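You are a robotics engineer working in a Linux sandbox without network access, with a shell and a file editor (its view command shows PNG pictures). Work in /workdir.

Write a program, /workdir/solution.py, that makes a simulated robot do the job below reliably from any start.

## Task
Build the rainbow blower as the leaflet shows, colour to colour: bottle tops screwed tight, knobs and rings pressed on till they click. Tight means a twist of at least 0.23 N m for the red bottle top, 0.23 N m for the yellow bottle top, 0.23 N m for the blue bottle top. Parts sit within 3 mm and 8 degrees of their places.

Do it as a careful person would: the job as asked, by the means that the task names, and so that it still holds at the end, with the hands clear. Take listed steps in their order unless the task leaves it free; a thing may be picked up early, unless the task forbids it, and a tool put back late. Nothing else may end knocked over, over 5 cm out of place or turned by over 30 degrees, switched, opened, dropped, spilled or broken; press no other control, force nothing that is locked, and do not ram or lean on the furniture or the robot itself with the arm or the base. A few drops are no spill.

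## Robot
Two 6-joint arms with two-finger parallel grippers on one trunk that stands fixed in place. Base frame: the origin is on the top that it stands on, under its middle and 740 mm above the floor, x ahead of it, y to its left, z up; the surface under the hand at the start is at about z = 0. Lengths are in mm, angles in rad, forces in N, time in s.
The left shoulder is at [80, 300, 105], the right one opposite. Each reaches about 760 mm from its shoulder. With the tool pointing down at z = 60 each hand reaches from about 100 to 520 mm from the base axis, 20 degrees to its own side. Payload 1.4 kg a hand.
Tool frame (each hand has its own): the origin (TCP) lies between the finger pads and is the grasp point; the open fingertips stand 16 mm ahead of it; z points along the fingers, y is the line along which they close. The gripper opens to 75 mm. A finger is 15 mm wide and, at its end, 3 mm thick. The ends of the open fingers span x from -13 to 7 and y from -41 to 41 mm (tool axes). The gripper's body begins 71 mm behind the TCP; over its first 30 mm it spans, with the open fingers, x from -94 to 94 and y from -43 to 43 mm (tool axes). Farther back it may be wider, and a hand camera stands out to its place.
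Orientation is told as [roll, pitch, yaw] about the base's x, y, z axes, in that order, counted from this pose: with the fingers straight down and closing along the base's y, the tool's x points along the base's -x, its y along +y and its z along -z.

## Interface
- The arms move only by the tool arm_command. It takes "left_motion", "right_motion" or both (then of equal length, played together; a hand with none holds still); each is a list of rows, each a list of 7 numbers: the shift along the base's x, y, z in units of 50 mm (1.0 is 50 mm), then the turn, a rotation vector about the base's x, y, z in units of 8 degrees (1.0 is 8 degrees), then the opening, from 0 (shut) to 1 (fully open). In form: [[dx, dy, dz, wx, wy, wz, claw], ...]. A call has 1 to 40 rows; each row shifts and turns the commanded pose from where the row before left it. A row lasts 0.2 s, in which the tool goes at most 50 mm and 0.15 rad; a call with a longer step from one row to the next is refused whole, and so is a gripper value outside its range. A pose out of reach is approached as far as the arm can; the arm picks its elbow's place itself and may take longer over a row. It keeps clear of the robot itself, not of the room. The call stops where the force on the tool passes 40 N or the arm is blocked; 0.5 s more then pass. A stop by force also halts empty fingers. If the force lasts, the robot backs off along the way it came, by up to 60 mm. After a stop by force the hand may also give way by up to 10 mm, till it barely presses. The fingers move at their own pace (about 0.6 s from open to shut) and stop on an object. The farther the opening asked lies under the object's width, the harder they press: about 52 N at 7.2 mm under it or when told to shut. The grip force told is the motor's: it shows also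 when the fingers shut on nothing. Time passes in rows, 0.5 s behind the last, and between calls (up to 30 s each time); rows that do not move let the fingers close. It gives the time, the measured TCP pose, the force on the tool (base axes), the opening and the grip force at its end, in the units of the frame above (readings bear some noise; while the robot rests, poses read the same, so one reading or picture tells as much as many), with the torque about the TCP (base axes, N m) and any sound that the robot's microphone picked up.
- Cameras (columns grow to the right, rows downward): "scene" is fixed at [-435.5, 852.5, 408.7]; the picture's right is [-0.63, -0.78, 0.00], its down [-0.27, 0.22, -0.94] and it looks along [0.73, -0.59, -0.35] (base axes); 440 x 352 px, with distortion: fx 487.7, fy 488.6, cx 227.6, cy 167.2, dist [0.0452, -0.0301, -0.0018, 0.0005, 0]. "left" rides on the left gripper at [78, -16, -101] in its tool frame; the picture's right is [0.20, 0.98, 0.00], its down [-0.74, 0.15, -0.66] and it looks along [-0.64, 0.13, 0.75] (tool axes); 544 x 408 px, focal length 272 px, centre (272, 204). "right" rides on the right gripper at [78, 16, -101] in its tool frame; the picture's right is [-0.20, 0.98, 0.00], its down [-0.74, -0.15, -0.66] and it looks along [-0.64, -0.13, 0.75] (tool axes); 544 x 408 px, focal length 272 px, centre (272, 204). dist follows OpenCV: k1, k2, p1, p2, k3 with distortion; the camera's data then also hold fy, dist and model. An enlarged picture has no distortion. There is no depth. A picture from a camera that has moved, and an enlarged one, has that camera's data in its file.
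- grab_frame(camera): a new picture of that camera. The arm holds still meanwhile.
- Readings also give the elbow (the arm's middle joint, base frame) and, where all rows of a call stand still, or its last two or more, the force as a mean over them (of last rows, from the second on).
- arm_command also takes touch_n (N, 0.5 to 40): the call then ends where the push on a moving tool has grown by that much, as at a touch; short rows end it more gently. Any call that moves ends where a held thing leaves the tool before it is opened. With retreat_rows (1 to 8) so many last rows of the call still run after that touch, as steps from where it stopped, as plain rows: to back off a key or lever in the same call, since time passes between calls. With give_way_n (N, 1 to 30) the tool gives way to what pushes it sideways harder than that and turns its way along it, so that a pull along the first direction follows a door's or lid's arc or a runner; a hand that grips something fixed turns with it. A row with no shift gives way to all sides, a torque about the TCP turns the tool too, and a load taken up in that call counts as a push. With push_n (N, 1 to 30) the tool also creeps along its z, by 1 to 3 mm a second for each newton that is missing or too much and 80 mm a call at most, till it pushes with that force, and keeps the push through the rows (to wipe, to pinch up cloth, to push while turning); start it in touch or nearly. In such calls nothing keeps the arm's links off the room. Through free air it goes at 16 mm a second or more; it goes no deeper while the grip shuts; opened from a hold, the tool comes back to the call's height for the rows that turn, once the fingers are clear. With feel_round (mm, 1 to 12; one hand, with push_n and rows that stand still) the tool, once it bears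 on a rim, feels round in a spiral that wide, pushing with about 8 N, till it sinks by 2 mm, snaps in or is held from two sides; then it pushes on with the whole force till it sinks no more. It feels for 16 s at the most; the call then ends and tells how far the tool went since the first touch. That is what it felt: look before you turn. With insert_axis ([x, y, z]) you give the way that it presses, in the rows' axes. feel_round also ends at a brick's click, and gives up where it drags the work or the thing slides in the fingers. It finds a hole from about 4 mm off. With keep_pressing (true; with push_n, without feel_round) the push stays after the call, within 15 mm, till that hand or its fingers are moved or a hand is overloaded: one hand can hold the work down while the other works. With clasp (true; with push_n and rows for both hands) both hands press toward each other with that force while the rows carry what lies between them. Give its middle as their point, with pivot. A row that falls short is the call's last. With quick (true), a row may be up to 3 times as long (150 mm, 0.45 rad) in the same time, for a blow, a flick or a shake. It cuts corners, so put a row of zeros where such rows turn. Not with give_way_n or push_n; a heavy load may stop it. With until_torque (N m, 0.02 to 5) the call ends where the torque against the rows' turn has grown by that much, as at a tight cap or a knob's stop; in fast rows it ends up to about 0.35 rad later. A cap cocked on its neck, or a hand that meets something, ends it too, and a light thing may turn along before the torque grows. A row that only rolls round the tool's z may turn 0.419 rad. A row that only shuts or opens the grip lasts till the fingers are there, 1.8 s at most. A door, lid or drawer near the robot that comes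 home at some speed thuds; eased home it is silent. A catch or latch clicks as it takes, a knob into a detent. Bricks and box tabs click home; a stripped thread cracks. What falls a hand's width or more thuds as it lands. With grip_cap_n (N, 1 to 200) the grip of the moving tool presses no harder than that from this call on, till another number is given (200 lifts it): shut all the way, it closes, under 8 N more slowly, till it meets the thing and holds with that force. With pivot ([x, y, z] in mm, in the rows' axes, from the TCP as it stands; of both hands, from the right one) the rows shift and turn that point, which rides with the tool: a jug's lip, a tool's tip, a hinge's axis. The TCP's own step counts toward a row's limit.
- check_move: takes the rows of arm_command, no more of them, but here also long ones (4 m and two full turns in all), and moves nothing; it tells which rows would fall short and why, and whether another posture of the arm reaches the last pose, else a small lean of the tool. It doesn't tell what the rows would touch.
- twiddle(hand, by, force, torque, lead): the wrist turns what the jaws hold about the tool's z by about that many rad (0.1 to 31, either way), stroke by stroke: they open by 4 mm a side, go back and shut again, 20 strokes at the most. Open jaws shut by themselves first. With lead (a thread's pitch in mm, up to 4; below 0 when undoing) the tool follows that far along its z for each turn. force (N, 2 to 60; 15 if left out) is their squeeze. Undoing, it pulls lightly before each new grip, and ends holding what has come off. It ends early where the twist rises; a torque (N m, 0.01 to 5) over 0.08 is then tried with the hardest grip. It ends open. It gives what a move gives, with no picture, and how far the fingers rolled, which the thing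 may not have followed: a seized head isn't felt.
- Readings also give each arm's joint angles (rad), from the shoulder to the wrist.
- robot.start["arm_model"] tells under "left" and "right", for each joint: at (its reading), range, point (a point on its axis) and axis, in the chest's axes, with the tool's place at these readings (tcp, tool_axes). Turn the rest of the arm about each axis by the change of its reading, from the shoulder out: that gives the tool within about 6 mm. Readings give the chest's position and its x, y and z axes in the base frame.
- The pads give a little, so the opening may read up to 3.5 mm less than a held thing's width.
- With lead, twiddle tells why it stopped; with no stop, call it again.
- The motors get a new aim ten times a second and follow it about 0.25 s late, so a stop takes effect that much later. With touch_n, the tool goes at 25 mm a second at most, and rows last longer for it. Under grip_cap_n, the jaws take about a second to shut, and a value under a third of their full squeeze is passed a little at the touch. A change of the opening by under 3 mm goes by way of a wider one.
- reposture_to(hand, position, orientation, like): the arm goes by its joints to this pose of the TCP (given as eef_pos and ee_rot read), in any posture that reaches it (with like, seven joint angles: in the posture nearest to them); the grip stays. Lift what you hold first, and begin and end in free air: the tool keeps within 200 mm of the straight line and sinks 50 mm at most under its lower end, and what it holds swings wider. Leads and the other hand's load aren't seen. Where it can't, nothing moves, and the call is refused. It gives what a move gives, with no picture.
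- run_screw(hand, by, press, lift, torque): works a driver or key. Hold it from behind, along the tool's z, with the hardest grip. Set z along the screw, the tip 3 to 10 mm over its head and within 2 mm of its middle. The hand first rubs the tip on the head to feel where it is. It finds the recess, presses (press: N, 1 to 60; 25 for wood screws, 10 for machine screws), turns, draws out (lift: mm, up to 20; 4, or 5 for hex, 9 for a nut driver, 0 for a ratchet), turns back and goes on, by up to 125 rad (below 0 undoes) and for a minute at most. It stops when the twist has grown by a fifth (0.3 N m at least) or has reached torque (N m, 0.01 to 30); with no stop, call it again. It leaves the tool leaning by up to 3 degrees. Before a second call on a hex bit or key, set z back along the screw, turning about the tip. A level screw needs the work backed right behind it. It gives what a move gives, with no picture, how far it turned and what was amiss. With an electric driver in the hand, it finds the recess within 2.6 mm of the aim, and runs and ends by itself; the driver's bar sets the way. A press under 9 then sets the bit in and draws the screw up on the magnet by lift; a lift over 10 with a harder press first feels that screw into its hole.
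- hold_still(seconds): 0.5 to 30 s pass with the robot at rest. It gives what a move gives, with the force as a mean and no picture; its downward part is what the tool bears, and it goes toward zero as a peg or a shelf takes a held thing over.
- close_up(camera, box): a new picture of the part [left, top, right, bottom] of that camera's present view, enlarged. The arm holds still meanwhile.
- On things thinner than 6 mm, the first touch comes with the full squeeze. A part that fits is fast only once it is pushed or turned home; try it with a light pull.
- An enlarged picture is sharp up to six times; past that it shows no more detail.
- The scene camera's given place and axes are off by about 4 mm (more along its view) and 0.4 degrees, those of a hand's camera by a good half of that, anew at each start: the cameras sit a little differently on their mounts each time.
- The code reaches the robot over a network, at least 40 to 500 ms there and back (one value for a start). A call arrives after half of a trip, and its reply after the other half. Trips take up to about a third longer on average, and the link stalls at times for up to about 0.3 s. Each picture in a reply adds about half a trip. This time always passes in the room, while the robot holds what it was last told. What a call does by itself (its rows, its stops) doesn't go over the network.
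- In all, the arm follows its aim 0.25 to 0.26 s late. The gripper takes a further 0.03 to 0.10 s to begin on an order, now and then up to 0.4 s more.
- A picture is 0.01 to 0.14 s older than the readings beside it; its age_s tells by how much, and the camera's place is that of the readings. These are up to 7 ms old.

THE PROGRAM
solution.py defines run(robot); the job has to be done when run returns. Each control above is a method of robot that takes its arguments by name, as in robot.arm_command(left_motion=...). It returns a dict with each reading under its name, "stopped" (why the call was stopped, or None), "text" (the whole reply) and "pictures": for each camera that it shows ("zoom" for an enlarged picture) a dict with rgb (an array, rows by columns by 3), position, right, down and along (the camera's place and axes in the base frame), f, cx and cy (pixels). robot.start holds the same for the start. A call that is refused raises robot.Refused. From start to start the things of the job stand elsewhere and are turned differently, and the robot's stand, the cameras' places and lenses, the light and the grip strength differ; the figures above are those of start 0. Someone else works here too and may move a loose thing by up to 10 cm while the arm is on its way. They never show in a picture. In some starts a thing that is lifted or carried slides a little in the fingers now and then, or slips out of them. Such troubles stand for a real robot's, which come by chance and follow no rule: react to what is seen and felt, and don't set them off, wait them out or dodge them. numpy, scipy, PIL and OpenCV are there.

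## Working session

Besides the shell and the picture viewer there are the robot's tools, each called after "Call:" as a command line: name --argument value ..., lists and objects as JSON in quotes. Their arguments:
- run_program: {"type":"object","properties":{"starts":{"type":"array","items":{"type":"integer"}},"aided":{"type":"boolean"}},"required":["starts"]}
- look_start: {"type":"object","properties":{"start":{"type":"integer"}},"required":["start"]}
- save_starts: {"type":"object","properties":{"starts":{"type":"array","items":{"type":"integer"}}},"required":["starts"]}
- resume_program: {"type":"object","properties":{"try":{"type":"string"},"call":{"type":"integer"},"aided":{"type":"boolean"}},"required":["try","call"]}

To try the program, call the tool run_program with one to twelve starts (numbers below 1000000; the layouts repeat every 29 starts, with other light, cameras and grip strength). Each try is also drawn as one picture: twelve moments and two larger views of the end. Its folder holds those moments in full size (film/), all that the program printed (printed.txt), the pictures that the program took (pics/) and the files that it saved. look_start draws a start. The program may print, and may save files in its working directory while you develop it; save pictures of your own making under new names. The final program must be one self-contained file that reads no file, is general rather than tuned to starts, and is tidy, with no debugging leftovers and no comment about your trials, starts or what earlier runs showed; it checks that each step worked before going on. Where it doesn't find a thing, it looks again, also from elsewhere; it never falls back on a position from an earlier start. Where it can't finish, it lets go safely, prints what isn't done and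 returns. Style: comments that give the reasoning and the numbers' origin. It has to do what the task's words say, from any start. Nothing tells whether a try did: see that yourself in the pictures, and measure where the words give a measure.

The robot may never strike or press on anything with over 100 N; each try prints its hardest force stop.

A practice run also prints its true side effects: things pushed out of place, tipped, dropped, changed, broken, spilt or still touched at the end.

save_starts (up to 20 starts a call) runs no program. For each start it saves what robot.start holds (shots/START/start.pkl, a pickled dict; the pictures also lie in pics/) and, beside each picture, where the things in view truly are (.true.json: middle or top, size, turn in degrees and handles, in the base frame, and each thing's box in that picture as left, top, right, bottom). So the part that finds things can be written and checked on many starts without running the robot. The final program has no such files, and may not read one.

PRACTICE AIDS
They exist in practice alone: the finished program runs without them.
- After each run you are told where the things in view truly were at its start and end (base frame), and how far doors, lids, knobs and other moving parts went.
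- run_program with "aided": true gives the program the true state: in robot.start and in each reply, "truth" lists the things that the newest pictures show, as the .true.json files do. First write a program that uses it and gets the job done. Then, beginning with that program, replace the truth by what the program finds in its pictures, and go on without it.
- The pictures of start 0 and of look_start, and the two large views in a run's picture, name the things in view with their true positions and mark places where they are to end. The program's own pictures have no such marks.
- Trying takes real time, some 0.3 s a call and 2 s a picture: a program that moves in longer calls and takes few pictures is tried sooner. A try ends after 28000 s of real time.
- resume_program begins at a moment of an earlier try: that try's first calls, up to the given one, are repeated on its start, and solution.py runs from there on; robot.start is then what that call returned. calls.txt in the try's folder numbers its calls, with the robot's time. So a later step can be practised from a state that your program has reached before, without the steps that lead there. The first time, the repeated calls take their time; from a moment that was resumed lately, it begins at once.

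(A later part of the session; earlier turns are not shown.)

```bash
cd /workdir; ls; wc -l src/*.py; cat src/00_head.py src/10_kin.py src/20_arm.py
```

```text
exp
pics
runs
shots
solution.py
src
start0
tools
view
  107 src/00_head.py
   54 src/10_kin.py
  180 src/20_arm.py
  102 src/30_things.py
  346 src/40_vision.py
  312 src/50_world.py
  164 src/60_plan.py
  390 src/70_build.py
 1655 total
"""Builds the rainbow blower: knobs, check valves, bottle tops, terry pads, clamp rings.

The joint readings put a hand several millimetres and degrees beside its true place, while the
parts fit within about one millimetre. So the program
  1. looks over the table with both hand cameras, fits a shape model to every part it sees, and
     works out each arm's reading errors from how these sightings agree (World);
  2. fetches the parts in the leaflet's order along paths checked against that map (Planner);
  3. measures the held part and its seat in one and the same picture, where the arm's errors
     cancel, joins them by feel, and looks again to confirm the result (Builder).

Lengths are in mm and angles in rad. A pose is a 4 x 4 matrix. The "hand frame" is the tool frame
turned over: origin at the TCP, z up the fingers, y along their closing line, x away from the
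camera. A hand that points straight down and looks ahead therefore has the base's axes.
"""
from collections import namedtuple

import cv2
import numpy as np
from scipy.sparse.csgraph import dijkstra
from scipy.spatial.transform import Rotation

X, Y, Z = 0, 1, 2
DEG = np.pi / 180


class Trouble(Exception):
    """A step didn't work; the text says what was seen or felt."""


# ---------------------------------------------------------------------------------------------
# Poses
# ---------------------------------------------------------------------------------------------

def norm(v):
    return np.linalg.norm(v, axis=-1)


def unit(v):
    v = np.asarray(v, float)
    return v / np.maximum(norm(v), 1e-12)[..., None]


def shift(x=0., y=0., z=0.):
    """The pose (or stack of poses) that only shifts."""
    x, y, z = np.broadcast_arrays(x, y, z)
    pose = np.tile(np.eye(4), x.shape + (1, 1))
    pose[..., X, 3], pose[..., Y, 3], pose[..., Z, 3] = x, y, z
    return pose


def about(axis, angle):
    """The pose (or stack of poses) that only turns about X, Y or Z."""
    angle = np.asarray(angle, float)
    i, j = (axis + 1) % 3, (axis + 2) % 3
    pose = np.tile(np.eye(4), angle.shape + (1, 1))
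    pose[..., i, i] = pose[..., j, j] = np.cos(angle)
    pose[..., j, i] = np.sin(angle)
    pose[..., i, j] = -np.sin(angle)
    return pose


def make_pose(axes, place):
    pose = np.eye(4)
    pose[:3, :3], pose[:3, 3] = Rotation.from_matrix(axes).as_matrix(), place
    return pose


def inverse(pose):
    return np.linalg.inv(pose)


def apply(pose, points):
    return points @ np.swapaxes(pose[..., :3, :3], -1, -2) + (
        pose[:3, 3] if pose.ndim == 2 else pose[..., None, :3, 3])


def gap(start, end):
    """Shift and rotation vector, in the outer axes, that take one pose to another."""
    turn = Rotation.from_matrix(end[..., :3, :3] @ np.swapaxes(start[..., :3, :3], -1, -2))
    return np.concatenate([end[..., :3, 3] - start[..., :3, 3], turn.as_rotvec()], -1)


def nudge(pose, step):
    """The opposite of gap: the pose after such a shift and turn."""
    turned = Rotation.from_rotvec(step[3:]).as_matrix() @ pose[:3, :3]
    return make_pose(turned, pose[:3, 3] + step[:3])


def with_axis(pose, axis):
    """The pose after the least turn that lays its z along the axis."""
    normal = np.cross(pose[:3, Z], axis)
    angle = np.arctan2(norm(normal), pose[:3, Z] @ axis)
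    return nudge(pose, np.r_[0, 0, 0, unit(normal) * angle])


def tilt(pose):
    return np.arccos(np.clip(pose[Z, Z], -1, 1))


def heading(pose):
    return np.arctan2(pose[..., Y, X], pose[..., X, X])


def wrap(angle):
    return (angle + np.pi) % (2 * np.pi) - np.pi


# ---------------------------------------------------------------------------------------------
# The arm's geometry (link lengths and joint ranges as in robot.start["arm_model"])
# ---------------------------------------------------------------------------------------------

FOOT = {'left': np.array([60., 300., 0.]), 'right': np.array([60., -300., 0.])}
SHOULDER_OUT, SHOULDER_UP, UPPER_ARM, FOREARM, WRIST_DROP = 20., 105., 264., 252.2, 74.
FOREARM_KINK = 0.2402                     # between the elbow's reading and the forearm's line
WRIST = np.array([44., 0., 166.3])        # where the last two axes meet, in the hand frame
JOINT_LOW = np.array([-2.5, -1.536, 0.035, -1.536, -1.536, -2.059])
JOINT_HIGH = np.array([2.5, 2.059, 3.054, 1.536, 1.536, 2.059])
TOOL_TO_HAND = np.diag([-1., 1., -1., 1.])
FULL_OPENING = 75.


def links(side, q):
    """Poses of upper arm, forearm, both wrist links and hand for joint angles q[..., 6]."""
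    upper = (shift(*FOOT[side]) @ about(Z, q[..., 0]) @ shift(SHOULDER_OUT, 0, SHOULDER_UP)
             @ about(Y, q[..., 1]))
    fore = upper @ shift(z=UPPER_ARM) @ about(Y, q[..., 2] - FOREARM_KINK)
    pitch = fore @ shift(z=FOREARM) @ about(Y, q[..., 3] + FOREARM_KINK - np.pi)
    yaw = pitch @ shift(z=-WRIST_DROP) @ about(X, q[..., 4])
    return upper, fore, pitch, yaw, yaw @ about(Z, q[..., 5]) @ shift(*-WRIST)


def hand_pose(side, q):
    return links(side, q)[-1]


def joints_for(side, pose):
    """Joint angles (elbow up) for hand poses; not a number where the wrist is out of reach."""
    wrist = pose[..., :3, :3] @ WRIST + pose[..., :3, 3] - FOOT[side]
    swing = np.arctan2(wrist[..., Y], wrist[..., X])
    rest = about(Z, -swing) @ pose
    pitch = np.arctan2(rest[..., X, Z], rest[..., Z, Z])
    yaw = -np.arcsin(np.clip(rest[..., Y, Z], -1, 1))
    roll = np.arctan2(rest[..., Y, X], rest[..., Y, Y])
    out = norm(wrist[..., :2]) + WRIST_DROP * np.sin(pitch) - SHOULDER_OUT
    up = wrist[..., Z] + WRIST_DROP * np.cos(pitch) - SHOULDER_UP
    cosine = (out ** 2 + up ** 2 - UPPER_ARM ** 2 - FOREARM ** 2) / (2 * UPPER_ARM * FOREARM)
    bend = np.arccos(np.where(abs(cosine) < 1, cosine, np.nan))
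    shoulder = np.arctan2(out, up) - np.arctan2(FOREARM * np.sin(bend),
                                                UPPER_ARM + FOREARM * np.cos(bend))
    elbow = bend + FOREARM_KINK
    return np.stack([swing, shoulder, elbow, pitch + np.pi - shoulder - elbow, yaw, roll], -1)


def joint_room(q):
    """How far the tightest joint is from its limit; negative for a pose out of reach.

    A nearly straight elbow counts as a limit too, as small shifts need large turns there."""
    room = np.minimum(q - JOINT_LOW, JOINT_HIGH - q).min(-1)
    return np.nan_to_num(np.minimum(room, q[..., 2] - FOREARM_KINK - 0.3), nan=-1.)


# ---------------------------------------------------------------------------------------------
# Moving an arm
# ---------------------------------------------------------------------------------------------

# What is unknown about an arm, and its likely size: six joint offsets (most in the wrist), the sag
# of shoulder and elbow, the shift and tilt of the arm's frame, the shift and turn of the camera.
ERROR_SIZE = np.r_[np.array([0.5, 0.8, 0.8, 4, 2, 2, 0.5, 0.3]) * DEG, 1.5, 1.5, 2.5, 0.3 * DEG, 1 * DEG,
                   0.6, 0.6, 0.6, [0.25 * DEG] * 3]
HOME = np.array([0., 0.45, 1.3, 1.39, 0., 0.])    # joints near which the TCP's place reads true
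# Friction keeps a joint about this far behind its command, on the side that it came from.
FRICTION_LAG = np.array([2.5, 6., 5., 3., 3., 3.]) / 1000
ROW_SHIFT, ROW_TURN, MOST_ROWS = 50., 8 * DEG, 40       # units and limit of arm_command


def camera_pose(picture):
    return make_pose(np.array([picture[k] for k in ('right', 'down', 'along')]).T,
                     picture['position'])


class Arm:
    """One arm. Poses are true ones; joint angles are as the motors read them."""

    def __init__(self, robot, side):
        self.robot, self.side = robot, side
        model = robot.start['arm_model'][side]
        hand = make_pose(np.array(model['tool_axes']).T, model['tcp']) @ TOOL_TO_HAND
        camera = camera_pose(robot.start['pictures'][side])
        self.mount = self.told_mount = inverse(shift(z=SHOULDER_UP) @ hand) @ camera
        self.set_error(np.zeros(len(ERROR_SIZE)))
        self.held = None                   # the Thing in the fingers ...
        self.grasp = None                  # ... and its pose in the hand frame
        self.claw = 1.                     # the opening asked for, as arm_command takes it
        self.heard = ''                    # the sounds during its moves
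        self.take_readings(robot.start)
        self.forget_command()

    def take_readings(self, reply):
        self.reply = reply
        axes = Rotation.from_euler('xyz', reply[self.side + '_ee_rot']).as_matrix()
        self.read = joints_for(self.side, make_pose(axes, reply[self.side + '_eef_pos']))
        self.opening = reply[self.side + '_opening']
        self.force, self.torque = (np.array(reply[f'{self.side}_{name}']) for name in ('force', 'torque'))

    def forget_command(self):
        """After a stop, or a call that steers by itself, the robot goes on from where it is."""
        self.command = self.read.copy()
        self.ways = np.zeros(6)            # the sense in which each joint was last driven

    @staticmethod
    def true_joints(read, error):
        fore = np.sin(read[..., 1] + read[..., 2] - FOREARM_KINK)
        sag = np.stack([error[..., 6] * (np.sin(read[..., 1]) + fore - 1.4),
                        error[..., 7] * (fore - 1)], -1)
        return read + error[..., :6] + sag @ np.eye(6)[1:3]

    def true_frame(self, error):
        """The pose that takes the arm's own frame to the base frame."""
        read = hand_pose(self.side, HOME)[:3, 3] + error[..., 8:11]
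        true = hand_pose(self.side, self.true_joints(HOME, error))[..., :3, 3]
        return shift(*read.T) @ about(X, error[..., 11]) @ about(Y, error[..., 12]) @ shift(*-true.T)

    def true_mount(self, error):
        return (shift(*error[..., 13:16].T) @ about(X, error[..., 16]) @ about(Y, error[..., 17])
                @ about(Z, error[..., 18]) @ self.mount)

    def set_error(self, error):
        self.error, self.frame = error, self.true_frame(error)

    def links_at(self, read):
        return [self.frame @ link for link in links(self.side, self.true_joints(read, self.error))]

    def pose_at(self, read):
        return self.links_at(read)[-1]

    def joints_at(self, pose):
        """What the joints read when the hand truly has that pose."""
        true = joints_for(self.side, inverse(self.frame) @ pose)
        near = true - self.error[:6]
        return near + true - self.true_joints(near, self.error)

    @property
    def pose(self):
        return self.pose_at(self.read)

    def camera(self, read, error):
        return (self.true_frame(error) @ hand_pose(self.side, self.true_joints(read, error))
                @ self.true_mount(error))

    def play(self, commands, rest=0, **options):
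        """Sends joint commands as rows, split where too long for one, then rest rows that stand still."""
        ends = [self.command, *commands]
        commands = [self.command] + [row for a, b in zip(ends, ends[1:]) for row in self.rows_between(a, b)]
        commands = np.array(commands + commands[-1:] * max(rest, 2 - len(commands)))
        for first in range(0, len(commands) - 1, MOST_ROWS):
            part = commands[first:first + MOST_ROWS + 1]
            poses = hand_pose(self.side, part)
            steps = gap(poses[:-1], poses[1:]) / np.repeat([ROW_SHIFT, ROW_TURN], 3)
            rows = [step + [self.claw] for step in steps.tolist()]
            self.take_readings(self.robot.arm_command(**{self.side + '_motion': rows}, **options))
            self.heard += str(self.reply.get('heard') or '')
            if self.reply['stopped']:
                self.forget_command()
                if 'until_torque' in options and 'torque' in self.reply['stopped']:
                    break
                raise Trouble(f'the {self.side} arm {self.reply["stopped"]}')
            self.command = part[-1].copy()
            for command in part:
                driven = abs(self.command - command) > FRICTION_LAG
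                self.ways[driven] = np.sign(self.command - command)[driven]
        return self.reply

    def rows_between(self, start, end):
        """Joint commands along a straight line in joint space, a safe tenth under a row's limits."""
        fine = hand_pose(self.side, np.linspace(start, end, 9))
        steps = gap(fine[:-1], fine[1:])
        count = 8 * max(norm(steps[:, :3]).max() / 45, norm(steps[:, 3:]).max() / 0.135)
        return list(np.linspace(start, end, int(count) + 2)[1:])

    def travel(self, corners):
        """A free move through corners in joint space; it ends a few millimetres off."""
        self.play(np.repeat(corners, 2, axis=0))       # a row's pause keeps each corner from being cut
        if abs(self.command - self.read).max() > 0.06:  # far beyond friction: a row has fallen short
            self.forget_command()

    def follow(self, path, rest=1, **options):
        """Takes the joints through those readings; one that turns back gets its lag on top."""
        if not np.isfinite(path).all():
            raise Trouble(f'the {self.side} arm would have to go beyond its reach')
        commands, ways, mark = [], self.ways.copy(), self.read.copy()
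        for joints in path:
            driven = abs(joints - mark) > FRICTION_LAG / 2
            ways[driven], mark[driven] = np.sign(joints - mark)[driven], joints[driven]
            commands.append(self.command + joints - self.read + (ways - self.ways) * FRICTION_LAG)
        return self.play(np.clip(commands, JOINT_LOW, JOINT_HIGH), rest, **options)

    def glide(self, pose, speed=60., rest=1, **options):
        """A straight move of the hand."""
        start, step = self.pose, gap(self.pose, pose)
        count = int(max(norm(step[:3]) / (0.2 * speed), norm(step[3:]) / 0.1)) + 1
        path = self.joints_at(np.array([nudge(start, step * k / count) for k in range(1, count + 1)]))
        return self.follow(path, rest, **options)

    def trim(self, point, aim, within):
        """Brings a point of the hand straight above or below the aim.

        Only the wrist is used: the large joints stick and slip by about 2 mm of the hand's way,
        the wrist's by a third of that, and the half degree of tilt doesn't matter."""
        trials = np.vstack([np.zeros(6), np.eye(6)[3:5] / 100])
        for _ in range(3):
            here, *there = apply(self.pose_at(self.read + trials), point[None])[:, 0, :2]
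            note('trim', aim[:2] - here)
            if norm(aim[:2] - here) < within:
                break
            self.follow([self.read + np.linalg.solve((there - here).T, aim[:2] - here) @ trials[1:]])

    def settle(self, pose, point, within, height_within=1.5):
        """Comes down to a pose, where the joints lag alike each time, and trims it for a point."""
        aim = apply(pose, point)
        for last in (False, False, False, True):
            self.glide(pose)
            miss = aim - apply(self.pose, point)
            note('settle', miss)
            if last or (abs(miss[Z]) < height_within and norm(miss[:2]) < 4):
                break
            if miss[Z] > 0:
                self.glide(shift(z=7) @ pose)
        self.trim(point, aim, within)

    def press(self, depth):
        """Lowers the command alone; against something firm each mm adds about 0.9 N."""
        aim = self.joints_at(shift(z=-depth) @ self.pose_at(self.command))
        if not np.isfinite(aim).all():
            raise Trouble(f'the {self.side} arm would have to go beyond its reach')
        self.play(np.linspace(self.command, aim, int(abs(depth) / 5) + 2)[1:], rest=3)

    def set_fingers(self, width, **options):
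        self.claw = float(np.clip(width / FULL_OPENING, 0, 1))
        return self.play([], rest=2, **options)
```

```bash
cd /workdir; cat src/30_things.py src/40_vision.py
```

```text
# ---------------------------------------------------------------------------------------------
# The kit (sizes measured in enlarged pictures of the parts)
# ---------------------------------------------------------------------------------------------

RED, YELLOW, BLUE, WHITE = range(4)
COLOUR_NAMES = ('red', 'yellow', 'blue', 'white')
OWN, DULL, UNSURE, NOTHING = -1, -2, -3, -4     # the thing's colour; none of these; either; air

# A shape is a stack of tubes: inner radius, outer radius, foot, top, colour. Its origin is the
# middle of its foot as it stands in the leaflet. Of a bottle top only the band is drawn, the rest
# is clear; the band's inside is washed out by the plastic, and a valve's upright side mirrors the
# mat, so their colours are unsure.
SHAPES = {
    'knob': [(0, 11.35, 0.5, 15.8, OWN), (0, 11.9, 15.8, 18.2, OWN), (0, 11.2, 18.2, 19.2, OWN)],
    'valve': [(0, 13.3, 0, 2.1, UNSURE), (7.5, 13.3, 2.1, 2.3, OWN), (0, 7, 2.3, 25.7, UNSURE),
              (0, 7, 25.7, 25.9, OWN), (0, 5.6, 25.9, 27.7, OWN)],
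    'bottle': [(26.3, 26.4, 55, 71.6, OWN), (26.1, 26.3, 55, 71.6, UNSURE)],
    'pad': [(0, 23, 0, 7.4, DULL), (0, 26.1, 7.4, 10.2, OWN)],
    'ring': [(26.8, 29.4, 0.5, 2, OWN), (26.8, 30.05, 2, 19.1, OWN), (22.7, 30, 19.1, 20.1, OWN)],
    'socket': [(14.05, 18.25, 0, 12.7, OWN), (14.7, 18.3, 12.7, 13.5, OWN)],
    'spindle': [(13.3, 17.05, 0, 0.2, OWN), (0, 4, 0, 12, UNSURE)],
}
# Outer radius and height of the whole body, for keeping clear of it.
BULK = {'knob': (12., 20.), 'valve': (13.5, 28.), 'bottle': (26.5, 84.), 'pad': (26., 13.),
        'ring': (30.25, 21.)}
# The air box's origin is on the table under the yellow socket; x runs from red to blue.
BOX_TOP, SOCKET_PITCH, SPINDLE_ROW = 32., 95., -59.
BOX_MIDDLE, BOX_HALF = (0., -22., 16.), (135., 60., 16.)


def on_box(fitting, colour):
    """Where that colour's 'socket' or 'spindle' stands on the box."""
    return shift((colour - YELLOW) * SOCKET_PITCH, SPINDLE_ROW * (fitting == 'spindle'), BOX_TOP)


def tubes_of(kind, colour, place=(0, 0, 0)):
    x, y, z = place
    return [(x, y, inner, outer, foot + z, top + z, colour if shade == OWN else shade)
            for inner, outer, foot, top, shade in SHAPES[kind]]


class Thing:
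    def __init__(self, kind, colour, pose):
        self.kind, self.colour, self.pose = kind, colour, pose
        self.seat = None                   # once on the box: its pose there
        self.fast = False                  # pressed or screwed home
        if kind == 'box':
            tubes = [(x, BOX_MIDDLE[Y], 0, BOX_HALF[Y], 0, BOX_TOP - 0.3, DULL) for x in (-75, 0, 75)]
            for fitting in ('socket', 'spindle'):
                for hue in (RED, YELLOW, BLUE):
                    tubes += tubes_of(fitting, hue, on_box(fitting, hue)[:3, 3])
        else:
            tubes = tubes_of(kind, colour)
        self.tubes = np.array(tubes, float)
        self.radius = (norm(self.tubes[:, :2]) + self.tubes[:, 3]).max()
        painted = self.tubes[self.tubes[:, 6] >= 0]
        self.paint_height = painted[painted[:, 3].argmax(), 4:6].mean()

    def __str__(self):
        words = {'knob': 'knob', 'valve': 'check valve', 'bottle': 'bottle top',
                 'pad': 'terry pad', 'ring': 'clamp ring', 'box': 'air box'}
        shade = '' if self.colour in (None, WHITE) else COLOUR_NAMES[self.colour] + ' '
        return shade + words.get(self.kind, self.kind)

    def at(self, pose):
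        return Thing(self.kind, self.colour, pose)

    @property
    def place(self):
        return self.pose[:3, 3]

    @property
    def paint_middle(self):
        return self.place + self.pose[:3, Z] * self.paint_height

    def meet(self, eye, rays):
        """For each ray from the eye: how far it runs to the thing (or inf), and the colour there."""
        eye, rays = (eye - self.place) @ self.pose[:3, :3], rays @ self.pose[:3, :3]
        x, y, inner, outer, foot, top, _ = self.tubes.T[:, :, None]
        rise = np.where(abs(rays[:, Z]) < 1e-9, 1e-9, rays[:, Z])
        enter, leave = np.sort([(foot - eye[Z]) / rise, (top - eye[Z]) / rise], axis=0)
        dx, dy, flat = eye[X] - x, eye[Y] - y, rays[:, X] ** 2 + rays[:, Y] ** 2 + 1e-12
        closest = -(dx * rays[:, X] + dy * rays[:, Y]) / flat
        miss = dx ** 2 + dy ** 2 - closest ** 2 * flat
        wall, bore = (np.sqrt(np.maximum(r ** 2 - miss, 0) / flat) for r in (outer, inner))
        run = np.maximum(enter, closest - wall)
        run = np.where(abs(run - closest) < bore, closest + bore, run)
        run = np.where((wall > 0) & (run <= np.minimum(leave, closest + wall)) & (run > 0), run, np.inf)
        return run.min(0), self.tubes[run.argmin(0), 6].astype(int)


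def cast(things, eye, rays):
    """For each ray: depth, colour and index of the first thing that it meets."""
    depth, colour = np.full(len(rays), np.inf), np.full(len(rays), NOTHING)
    owner = np.full(len(rays), -1)
    for index, thing in enumerate(things):
        run, shade = thing.meet(eye, rays)
        first = run < depth
        depth[first], colour[first], owner[first] = run[first], shade[first], index
    return depth, colour, owner


# ---------------------------------------------------------------------------------------------
# Seeing
# ---------------------------------------------------------------------------------------------

MAT_TINT = np.array([-0.22, 0.])      # log(red / green), log(blue / green) of the mat in white light
# A finger in the hand frame, slice by slice: z, its far edge in x, its thickness. The near edge is
# at x = -7.
FINGER = [(-16., 5., 2.5), (12., 31., 7.), (54., 92., 23.5), (72., 94., 23.5)]


def tints(rgb):
    logs = np.log(rgb + 6)            # the 6 keeps the grain of dark pixels from passing for colour
    return logs[..., 0] - logs[..., 1], logs[..., 2] - logs[..., 1]


def mat_balance(rgb):
    """Gains that undo the light's and the camera's cast, and the mat's brightness in red."""
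    a, b = tints(rgb[::4, ::4].astype(np.float32))
    mat = (a < -0.09) & (abs(b) < 0.25)
    if mat.mean() < 0.03:
        return np.ones(3, np.float32), float(np.median(rgb[..., 0]))
    cast_a, cast_b = np.clip(np.array([np.median(a[mat]), np.median(b[mat])]) - MAT_TINT, -0.15, 0.15)
    gains = np.exp(-np.float32([cast_a, 0, cast_b]))
    return gains, float(np.median(rgb[::4, ::4, 0][mat]) * gains[0])


class View:
    """A picture of a hand camera, and where that camera truly was."""

    def __init__(self, arm, picture, whole=None):
        self.arm = arm
        self.read = joints_for(arm.side, camera_pose(picture) @ inverse(arm.told_mount))
        # An enlarged picture may show no mat, and takes its balance from the whole one.
        self.gains, self.mat = (whole.gains, whole.mat) if whole else mat_balance(picture['rgb'])
        self.rgb = picture['rgb'].astype(np.float32) * self.gains
        self.size = np.array(self.rgb.shape[1::-1])
        self.focal, self.centre = picture['f'], np.array([picture['cx'], picture['cy']]) - 0.5
        self.sightings = []
        self.opening = arm.opening
        self.locate()

    def locate(self):
        """Places the view by what is now known of the arm's errors."""
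        self.pose = self.arm.camera(self.read, self.arm.error)
        self.axes, self.eye = self.pose[:3, :3], self.pose[:3, 3]
        self.hand_pose = self.arm.pose_at(self.read)
        self.hand, self.blobs = self.hand_mask(self.opening), {}

    def project(self, points):
        local = (points - self.eye) @ self.axes
        return local[..., :2] / np.maximum(local[..., 2:], 1) * self.focal + self.centre

    def depth(self, points):
        return (points - self.eye) @ self.axes[:, Z]

    def rays(self, pixels):
        flat = (pixels - self.centre) / self.focal
        return np.concatenate([flat, np.ones(flat.shape[:-1] + (1,))], -1) @ self.axes.T

    def on_level(self, pixels, height):
        rays = self.rays(pixels)
        return self.eye + rays * ((height - self.eye[Z]) / np.minimum(rays[..., 2:], -0.02))

    def hand_mask(self, opening):
        """The pixels that the gripper may hide, with 1.2 mm to spare."""
        rail = max(40, opening / 2 + 23)
        solids = [np.array([(x, y, z) for x in (-6, 94) for y in (-rail, rail) for z in (68, 86)])]
        for way in (-1, 1):
            slices = [[(x, way * (opening / 2 + y), z) for x in (-7, far) for y in (0, thick)]
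                      for z, far, thick in FINGER]
            solids += [np.array(low + high) for low, high in zip(slices[:-1], slices[1:])]
        mask = np.zeros(self.rgb.shape[:2], np.uint8)
        for solid in solids:
            grown = (solid[:, None] + 1.2 * np.vstack([np.eye(3), -np.eye(3)])).reshape(-1, 3)
            outline = np.clip(self.project(apply(self.hand_pose, grown)), -2e4, 2e4)
            cv2.fillConvexPoly(mask, cv2.convexHull(np.int32(np.round(outline))), 1)
        return mask > 0

    def shows(self, pixels, border=0):
        """Whether pixels are inside the picture and not behind the gripper."""
        inside = ((pixels >= border) & (pixels <= self.size - 1 - border)).all(-1)
        column, row = np.moveaxis(np.int32(np.clip(np.round(pixels), 0, self.size - 1)), -1, 0)
        return inside & ~self.hand[row, column]

    def sample(self, pixels):
        pixels = pixels.astype(np.float32)
        return cv2.remap(self.rgb, pixels[..., 0], pixels[..., 1], cv2.INTER_LINEAR,
                         borderMode=cv2.BORDER_REPLICATE)

    def strength(self, rgb, colour):
        """Above 0 where pixels have that colour. The limits lie between the tints of the paints
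        (red 1.2, -0.1; yellow 0.2, -1.4; blue -0.55, 0.6), the wood (0.4, -0.6) and the mat."""
        a, b = tints(rgb)
        if colour == RED:
            return a + np.minimum(b, 0) - 0.35
        if colour == YELLOW:
            return -b - 1.6 * np.maximum(a, 0) - 0.3
        if colour == BLUE:
            return b - 0.25
        neutral = 3 * np.minimum(np.minimum(a + 0.11, 0.2 - a), 0.25 - abs(b))
        return np.minimum(neutral, np.log((rgb[..., 0] + 1) / (1.05 * self.mat)))

    def patches(self, colour):
        """The picture's connected patches of a colour, numbered from 1."""
        if colour not in self.blobs:
            mask = np.uint8((self.strength(self.rgb, colour) > 0) & ~self.hand)
            # Closing bridges glints on a bottle top and the holes in a valve's flange.
            mask = cv2.morphologyEx(mask, cv2.MORPH_CLOSE, np.ones((3, 3), np.uint8))
            self.blobs[colour] = cv2.connectedComponents(mask)[1].astype(np.int16)
        return self.blobs[colour]

    def near(self, thing, things):
        """Those of the things that may hide this one or adjoin it in the picture."""
        def cone(item):
            to = item.place + item.pose[:3, Z] * item.tubes[:, 5].max() / 2 - self.eye
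            return unit(to), np.hypot(item.radius, item.tubes[:, 5].max() / 2) / norm(to)
        way, width = cone(thing)
        return [other for other in things if other is not thing
                and norm(cone(other)[0] - way) < 1.2 * (cone(other)[1] + width)]


class Match:
    """Compares the pixels that a thing should colour in a view with those that have its colour."""

    def __init__(self, view, thing, others=()):
        self.score = self.shown = 0.
        self.numbers = self.due = self.seen = []
        corners = [(x * r, y * r, z) for r, *ends in thing.tubes[:, 3:6]
                   for x in (-1, 1) for y in (-1, 1) for z in ends]
        corners = apply(thing.pose, np.array(corners))
        if view.depth(corners).min() < 20:
            return
        spots = view.project(corners)
        low, high = spots.min(0), spots.max(0)
        low, high, step = low - 0.15 * (high - low), high + 0.15 * (high - low), (high - low).max() / 44
        step = max(1, int(step))
        pixels = np.mgrid[int(low[0]):int(high[0]) + 1:step,
                          int(low[1]):int(high[1]) + 1:step].reshape(2, -1).T
        _, colour, owner = cast([thing, *others], view.eye, view.rays(pixels))
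        due = (colour == thing.colour) & (owner == 0)
        whole = (thing.meet(view.eye, view.rays(pixels))[1] == thing.colour) if others else due
        judged = view.shows(pixels) & (colour != UNSURE) & ((colour != thing.colour) | due)
        pixels, due = pixels[judged], due[judged]
        if due.sum() < 8:
            return
        numbers = view.patches(thing.colour)[pixels[:, 1], pixels[:, 0]]
        self.numbers = np.unique(numbers[due & (numbers > 0)])
        seen = np.isin(numbers, self.numbers)
        self.score = (seen & due).sum() / (seen | due).sum()
        self.shown = due.sum() / max(1, whole.sum())
        self.due, self.seen = pixels[due], pixels[seen]


def slide_onto(view, thing, others=(), patch=None):
    """Shifts a guess on its level till its paint is centred on a patch, or on what it overlaps."""
    match = Match(view, thing, others)
    for _ in range(3):
        patch = match.seen if patch is None else patch
        if not len(patch) or not len(match.due):
            break
        middle = thing.paint_middle
        aim = view.project(middle) + patch.mean(0) - match.due.mean(0)
        thing.pose = shift(*(view.on_level(aim, middle[Z]) - middle)) @ thing.pose
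        match, patch = Match(view, thing, others), None
    return match


def outline(view, thing, others):
    """Points on the thing (in its frame) where its paint ends against something else, with the
    outward direction in the picture and the paint's colour."""
    eye = (view.eye - thing.place) @ thing.pose[:3, :3]
    points, ways, colours = [], [], []
    for x, y, inner, outer, foot, top, colour in thing.tubes[thing.tubes[:, 6] >= 0]:
        before = len(points)
        per_mm = view.focal / norm(eye - [x, y, foot]) / 3            # one point in three pixels
        for radius in {inner, outer} - {0}:
            turn = np.linspace(0, 2 * np.pi, int(np.clip(2 * np.pi * radius * per_mm, 24, 100)), False)
            for z in (foot, top) if top - foot > 0.3 else (top,):
                points += list(np.c_[x + radius * np.cos(turn), y + radius * np.sin(turn), z + 0 * turn])
                ways += list(np.c_[-np.sin(turn), np.cos(turn), 0 * turn])
        away = np.hypot(eye[X] - x, eye[Y] - y)
        if away > outer and top - foot > 3:                           # the two sides of the wall
            for way in (-1, 1):
                turn = np.arctan2(eye[Y] - y, eye[X] - x) + way * np.arccos(outer / away)
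                for z in np.linspace(foot, top, int(np.clip((top - foot) * per_mm / 2, 2, 16)) + 2)[1:-1]:
                    points.append((x + outer * np.cos(turn), y + outer * np.sin(turn), z))
                    ways.append((0, 0, 1))
        colours += [int(colour)] * (len(points) - before)
    points, ways, colours = np.array(points), np.array(ways), np.array(colours)
    placed = apply(thing.pose, points)
    pixels, depth = view.project(placed), view.depth(placed)
    normals = unit(view.project(apply(thing.pose, points + 0.05 * ways)) - pixels)[:, ::-1] * [1, -1]

    def beside(distance):
        return cast([thing, *others], view.eye, view.rays(pixels + distance * normals))

    (_, left, left_owner), (_, right, right_owner) = beside(0.6), beside(-0.6)
    flipped = (left == colours) & (left_owner == 0)
    keep = flipped != ((right == colours) & (right_owner == 0))
    normals[flipped] *= -1
    (out_depth, outside, _), (_, inside, owner) = beside(2.5), beside(-1.5)
    keep &= (inside == colours) & (owner == 0) & (outside != colours) & (outside != UNSURE)
    keep &= (out_depth > depth - 3) & (depth > 20) & view.shows(pixels, 4)
    return points[keep], normals[keep], colours[keep]


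def find_edges(view, pixels, normals, colours, reach):
    """How far along each normal the paint really ends, within reach pixels, and whether it does."""
    steps = np.arange(-reach - 1.5, reach + 1.6, 0.5)
    profile = view.sample(pixels[:, None] + steps[:, None] * normals[:, None])
    paint = np.zeros(profile.shape[:2], np.float32)
    for colour in set(colours):
        paint[colours == colour] = np.clip(view.strength(profile[colours == colour], colour), -0.3, 0.3)
    drop, steps = paint[:, :-6] - paint[:, 6:], steps[3:-3]
    best = (drop * (1 - 0.5 * abs(steps) / reach)).argmax(1)
    found, offsets = drop[np.arange(len(best)), best] > 0.15, steps[best]
    # The edge lies where a blurred pixel is half paint and half background.
    steps = np.arange(-2.5, 2.51, 0.25)
    for _ in range(3):
        profile = view.sample(pixels[:, None] + (offsets[:, None] + steps)[..., None] * normals[:, None])
        dull = np.where(colours == WHITE, 0.5, 0.85)[:, None, None]     # hue counts more than shade
        profile = profile - dull * profile.mean(-1, keepdims=True)
        outside = profile[:, -3:].mean(1, keepdims=True)
        contrast = profile[:, :3].mean(1, keepdims=True) - outside
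        share = ((profile - outside) * contrast).sum(-1) / ((contrast ** 2).sum(-1) + 1e-6)
        offsets = offsets + np.clip((np.clip(share, 0, 1)[:, 2:-2].mean(1) - 0.5) * 4.25, -1.2, 1.2)
    return offsets, found


class Fit:
    """Moves a thing till its outline lies on the edges in the views.

    doubt: how far the first guess may be off, in shift and turn along the base's axes.
    reaches: how far to look for the edges in each round, in pixels of a whole picture.
    A seventh unknown is the width by which blur and glare seem to swell the paint."""

    def __init__(self, views, thing, others, doubt, reaches=(5, 3, 2)):
        guess, swell = thing.pose, 0.
        prior = np.diag(1 / np.r_[doubt, 0.3] ** 2)
        self.support, self.count, self.certainty = 0., 0, np.zeros((6, 6))
        for reach in reaches:
            edges, expected = [], 0
            for view in views:
                points, normals, colours = outline(view, thing, view.near(thing, others))
                expected += len(points)
                if len(points):
                    zoom = np.sqrt(view.focal / 272)
                    pixels = view.project(apply(thing.pose, points))
                    offsets, found = find_edges(view, pixels, normals, colours, round(reach * zoom ** 2))
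                    edges.append((view, zoom, points[found], normals[found],
                                  (pixels + offsets[:, None] * normals)[found]))
            if sum(len(edge[2]) for edge in edges) < 8:
                self.support, self.count = 0., 0
                return
            for width in np.maximum(reach / np.array([2, 3.5, 5, 6.5]), 0.45):
                matrix, vector, self.count = np.zeros((7, 7)), np.zeros(7), 0
                for view, zoom, points, normals, targets in edges:
                    placed = apply(thing.pose, points)
                    local = (placed - view.eye) @ view.axes
                    miss = ((targets - view.project(placed)) * normals).sum(1) / zoom - swell
                    slope = np.c_[normals, -(normals * local[:, :2]).sum(1) / local[:, Z]] @ view.axes.T
                    slope *= view.focal / local[:, 2:] / zoom
                    slope = np.c_[slope, np.cross(placed - thing.place, slope), np.ones(len(miss))]
                    weight = 1 / (1 + (miss / width) ** 2) ** 2 / (1.5 * width) ** 2
                    matrix += slope.T @ (slope * weight[:, None])
                    vector += slope.T @ (weight * miss)
                    self.count += int((abs(miss) < 0.8).sum())
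                # Nothing shows how a round thing is turned about its own axis; that stays as it is.
                spin = np.r_[0, 0, 0, thing.pose[:3, Z], 0] * (0 if thing.kind == 'box' else 1e3)
                step = np.linalg.solve(matrix + prior + np.outer(spin, spin), vector + prior @ np.r_[gap(thing.pose, guess), -swell])
                thing.pose, swell = nudge(thing.pose, step[:6]), swell + step[6]
            self.support = self.count / expected
        # What the edges alone say about the pose, as the inverse of a covariance.
        self.certainty = matrix[:6, :6] - np.outer(matrix[6, :6], matrix[6, :6]) / (matrix[6, 6] + prior[6, 6])


def spot_upright(view, slack, known=()):
    """All upright parts and box fittings that the view shows besides known ones, each with its Fit.

    slack: by how much the view's height over the table may be wrong."""
    found = []
    for colour in (RED, YELLOW, BLUE, WHITE):
        patches = view.patches(colour)
        areas = np.bincount(patches.ravel())
        explained = {0, *(number for shade, number in known if shade == colour)}
        for number in np.argsort(-areas):
            if number in explained or areas[number] < 24:
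                continue
            pixels = np.argwhere(patches == number)[:, ::-1]
            tried = []
            for kind in ['valve'] if colour == WHITE else set(SHAPES) - {'valve'}:
                level = BOX_TOP if kind in ('socket', 'spindle') else 0.
                thing = Thing(kind, colour, np.eye(4))
                place = view.on_level(pixels.mean(0), level + thing.paint_height)
                if norm(place - view.eye) > 620:
                    continue
                across = np.ptp(view.on_level(pixels, level + thing.paint_height)
                                @ unit(np.cross(place - view.eye, [0, 0, 1]) + 1e-6))
                if 0.6 < across / (2 * thing.radius) < 1.45:
                    thing.pose = shift(place[X], place[Y], level)
                    tried.append((slide_onto(view, thing, patch=pixels).score, level, thing))
            fitted = []
            for score, level, thing in sorted(tried, key=lambda entry: -entry[0])[:2]:
                if score > 0.3:
                    fit = Fit([view], thing, [], [30, 30, slack / 2, slack / 600, slack / 600, 1])
                    match = Match(view, thing)
                    if (match.score > 0.58 and match.shown > 0.6 and fit.support > 0.5
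                            and abs(thing.place[Z] - level) < slack + 8):
                        fitted.append((match.score + fit.support - abs(thing.place[Z] - level) / slack / 5,
                                       thing, fit, match))
            if fitted:
                _, thing, fit, match = max(fitted, key=lambda entry: entry[0])
                explained |= set(match.numbers)
                found.append((thing, fit))
    return found


def find_mount(arm, views):
    """Corrects the camera's place on the gripper by where it sees the open fingertips.

    The fingers stay put from view to view, so they are dark where every view is dark."""
    view = views[0]
    across, along = np.meshgrid(np.arange(-22, 22, 0.25), np.arange(22, -26, -0.25))
    matrix, vector = np.zeros((3, 3)), np.zeros(3)
    for way in (-1, 1):
        tip = np.array([-4.7, way * (FULL_OPENING / 2 + 1), -15.7])      # its rounded corner
        end, root = view.project(apply(view.hand_pose, np.array([tip, tip + [0, 2 * way, 20]])))
        up = unit(end - root)
        pixels = end + across[..., None] * [-up[1], up[0]] + along[..., None] * up
        levels = np.array([v.sample(pixels)[..., 1] / v.mat for v in views])
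        level = levels.max(0)
        limit = (np.median(level[:20]) + np.percentile(level[-30:], 10)) / 2
        numbers = cv2.connectedComponents(np.uint8(level < limit))[1]
        finger = numbers == np.bincount(numbers[-1], numbers[-1] > 0).argmax()
        row = np.argmax(finger.sum(1) >= 10)                  # 2.5 pixels: the tip's own width
        if not 4 < row < len(finger) - 20 or finger[row + 16].sum() > 70:
            return False
        ray = view.rays(pixels[row, int(np.flatnonzero(finger[row + 8]).mean())])
        ray = unit(ray @ view.hand_pose[:3, :3])
        square = np.eye(3) - np.outer(ray, ray)
        matrix += square
        vector += square @ tip
    arm.mount = make_pose(arm.mount[:3, :3], np.linalg.solve(matrix, vector))
    return True
```

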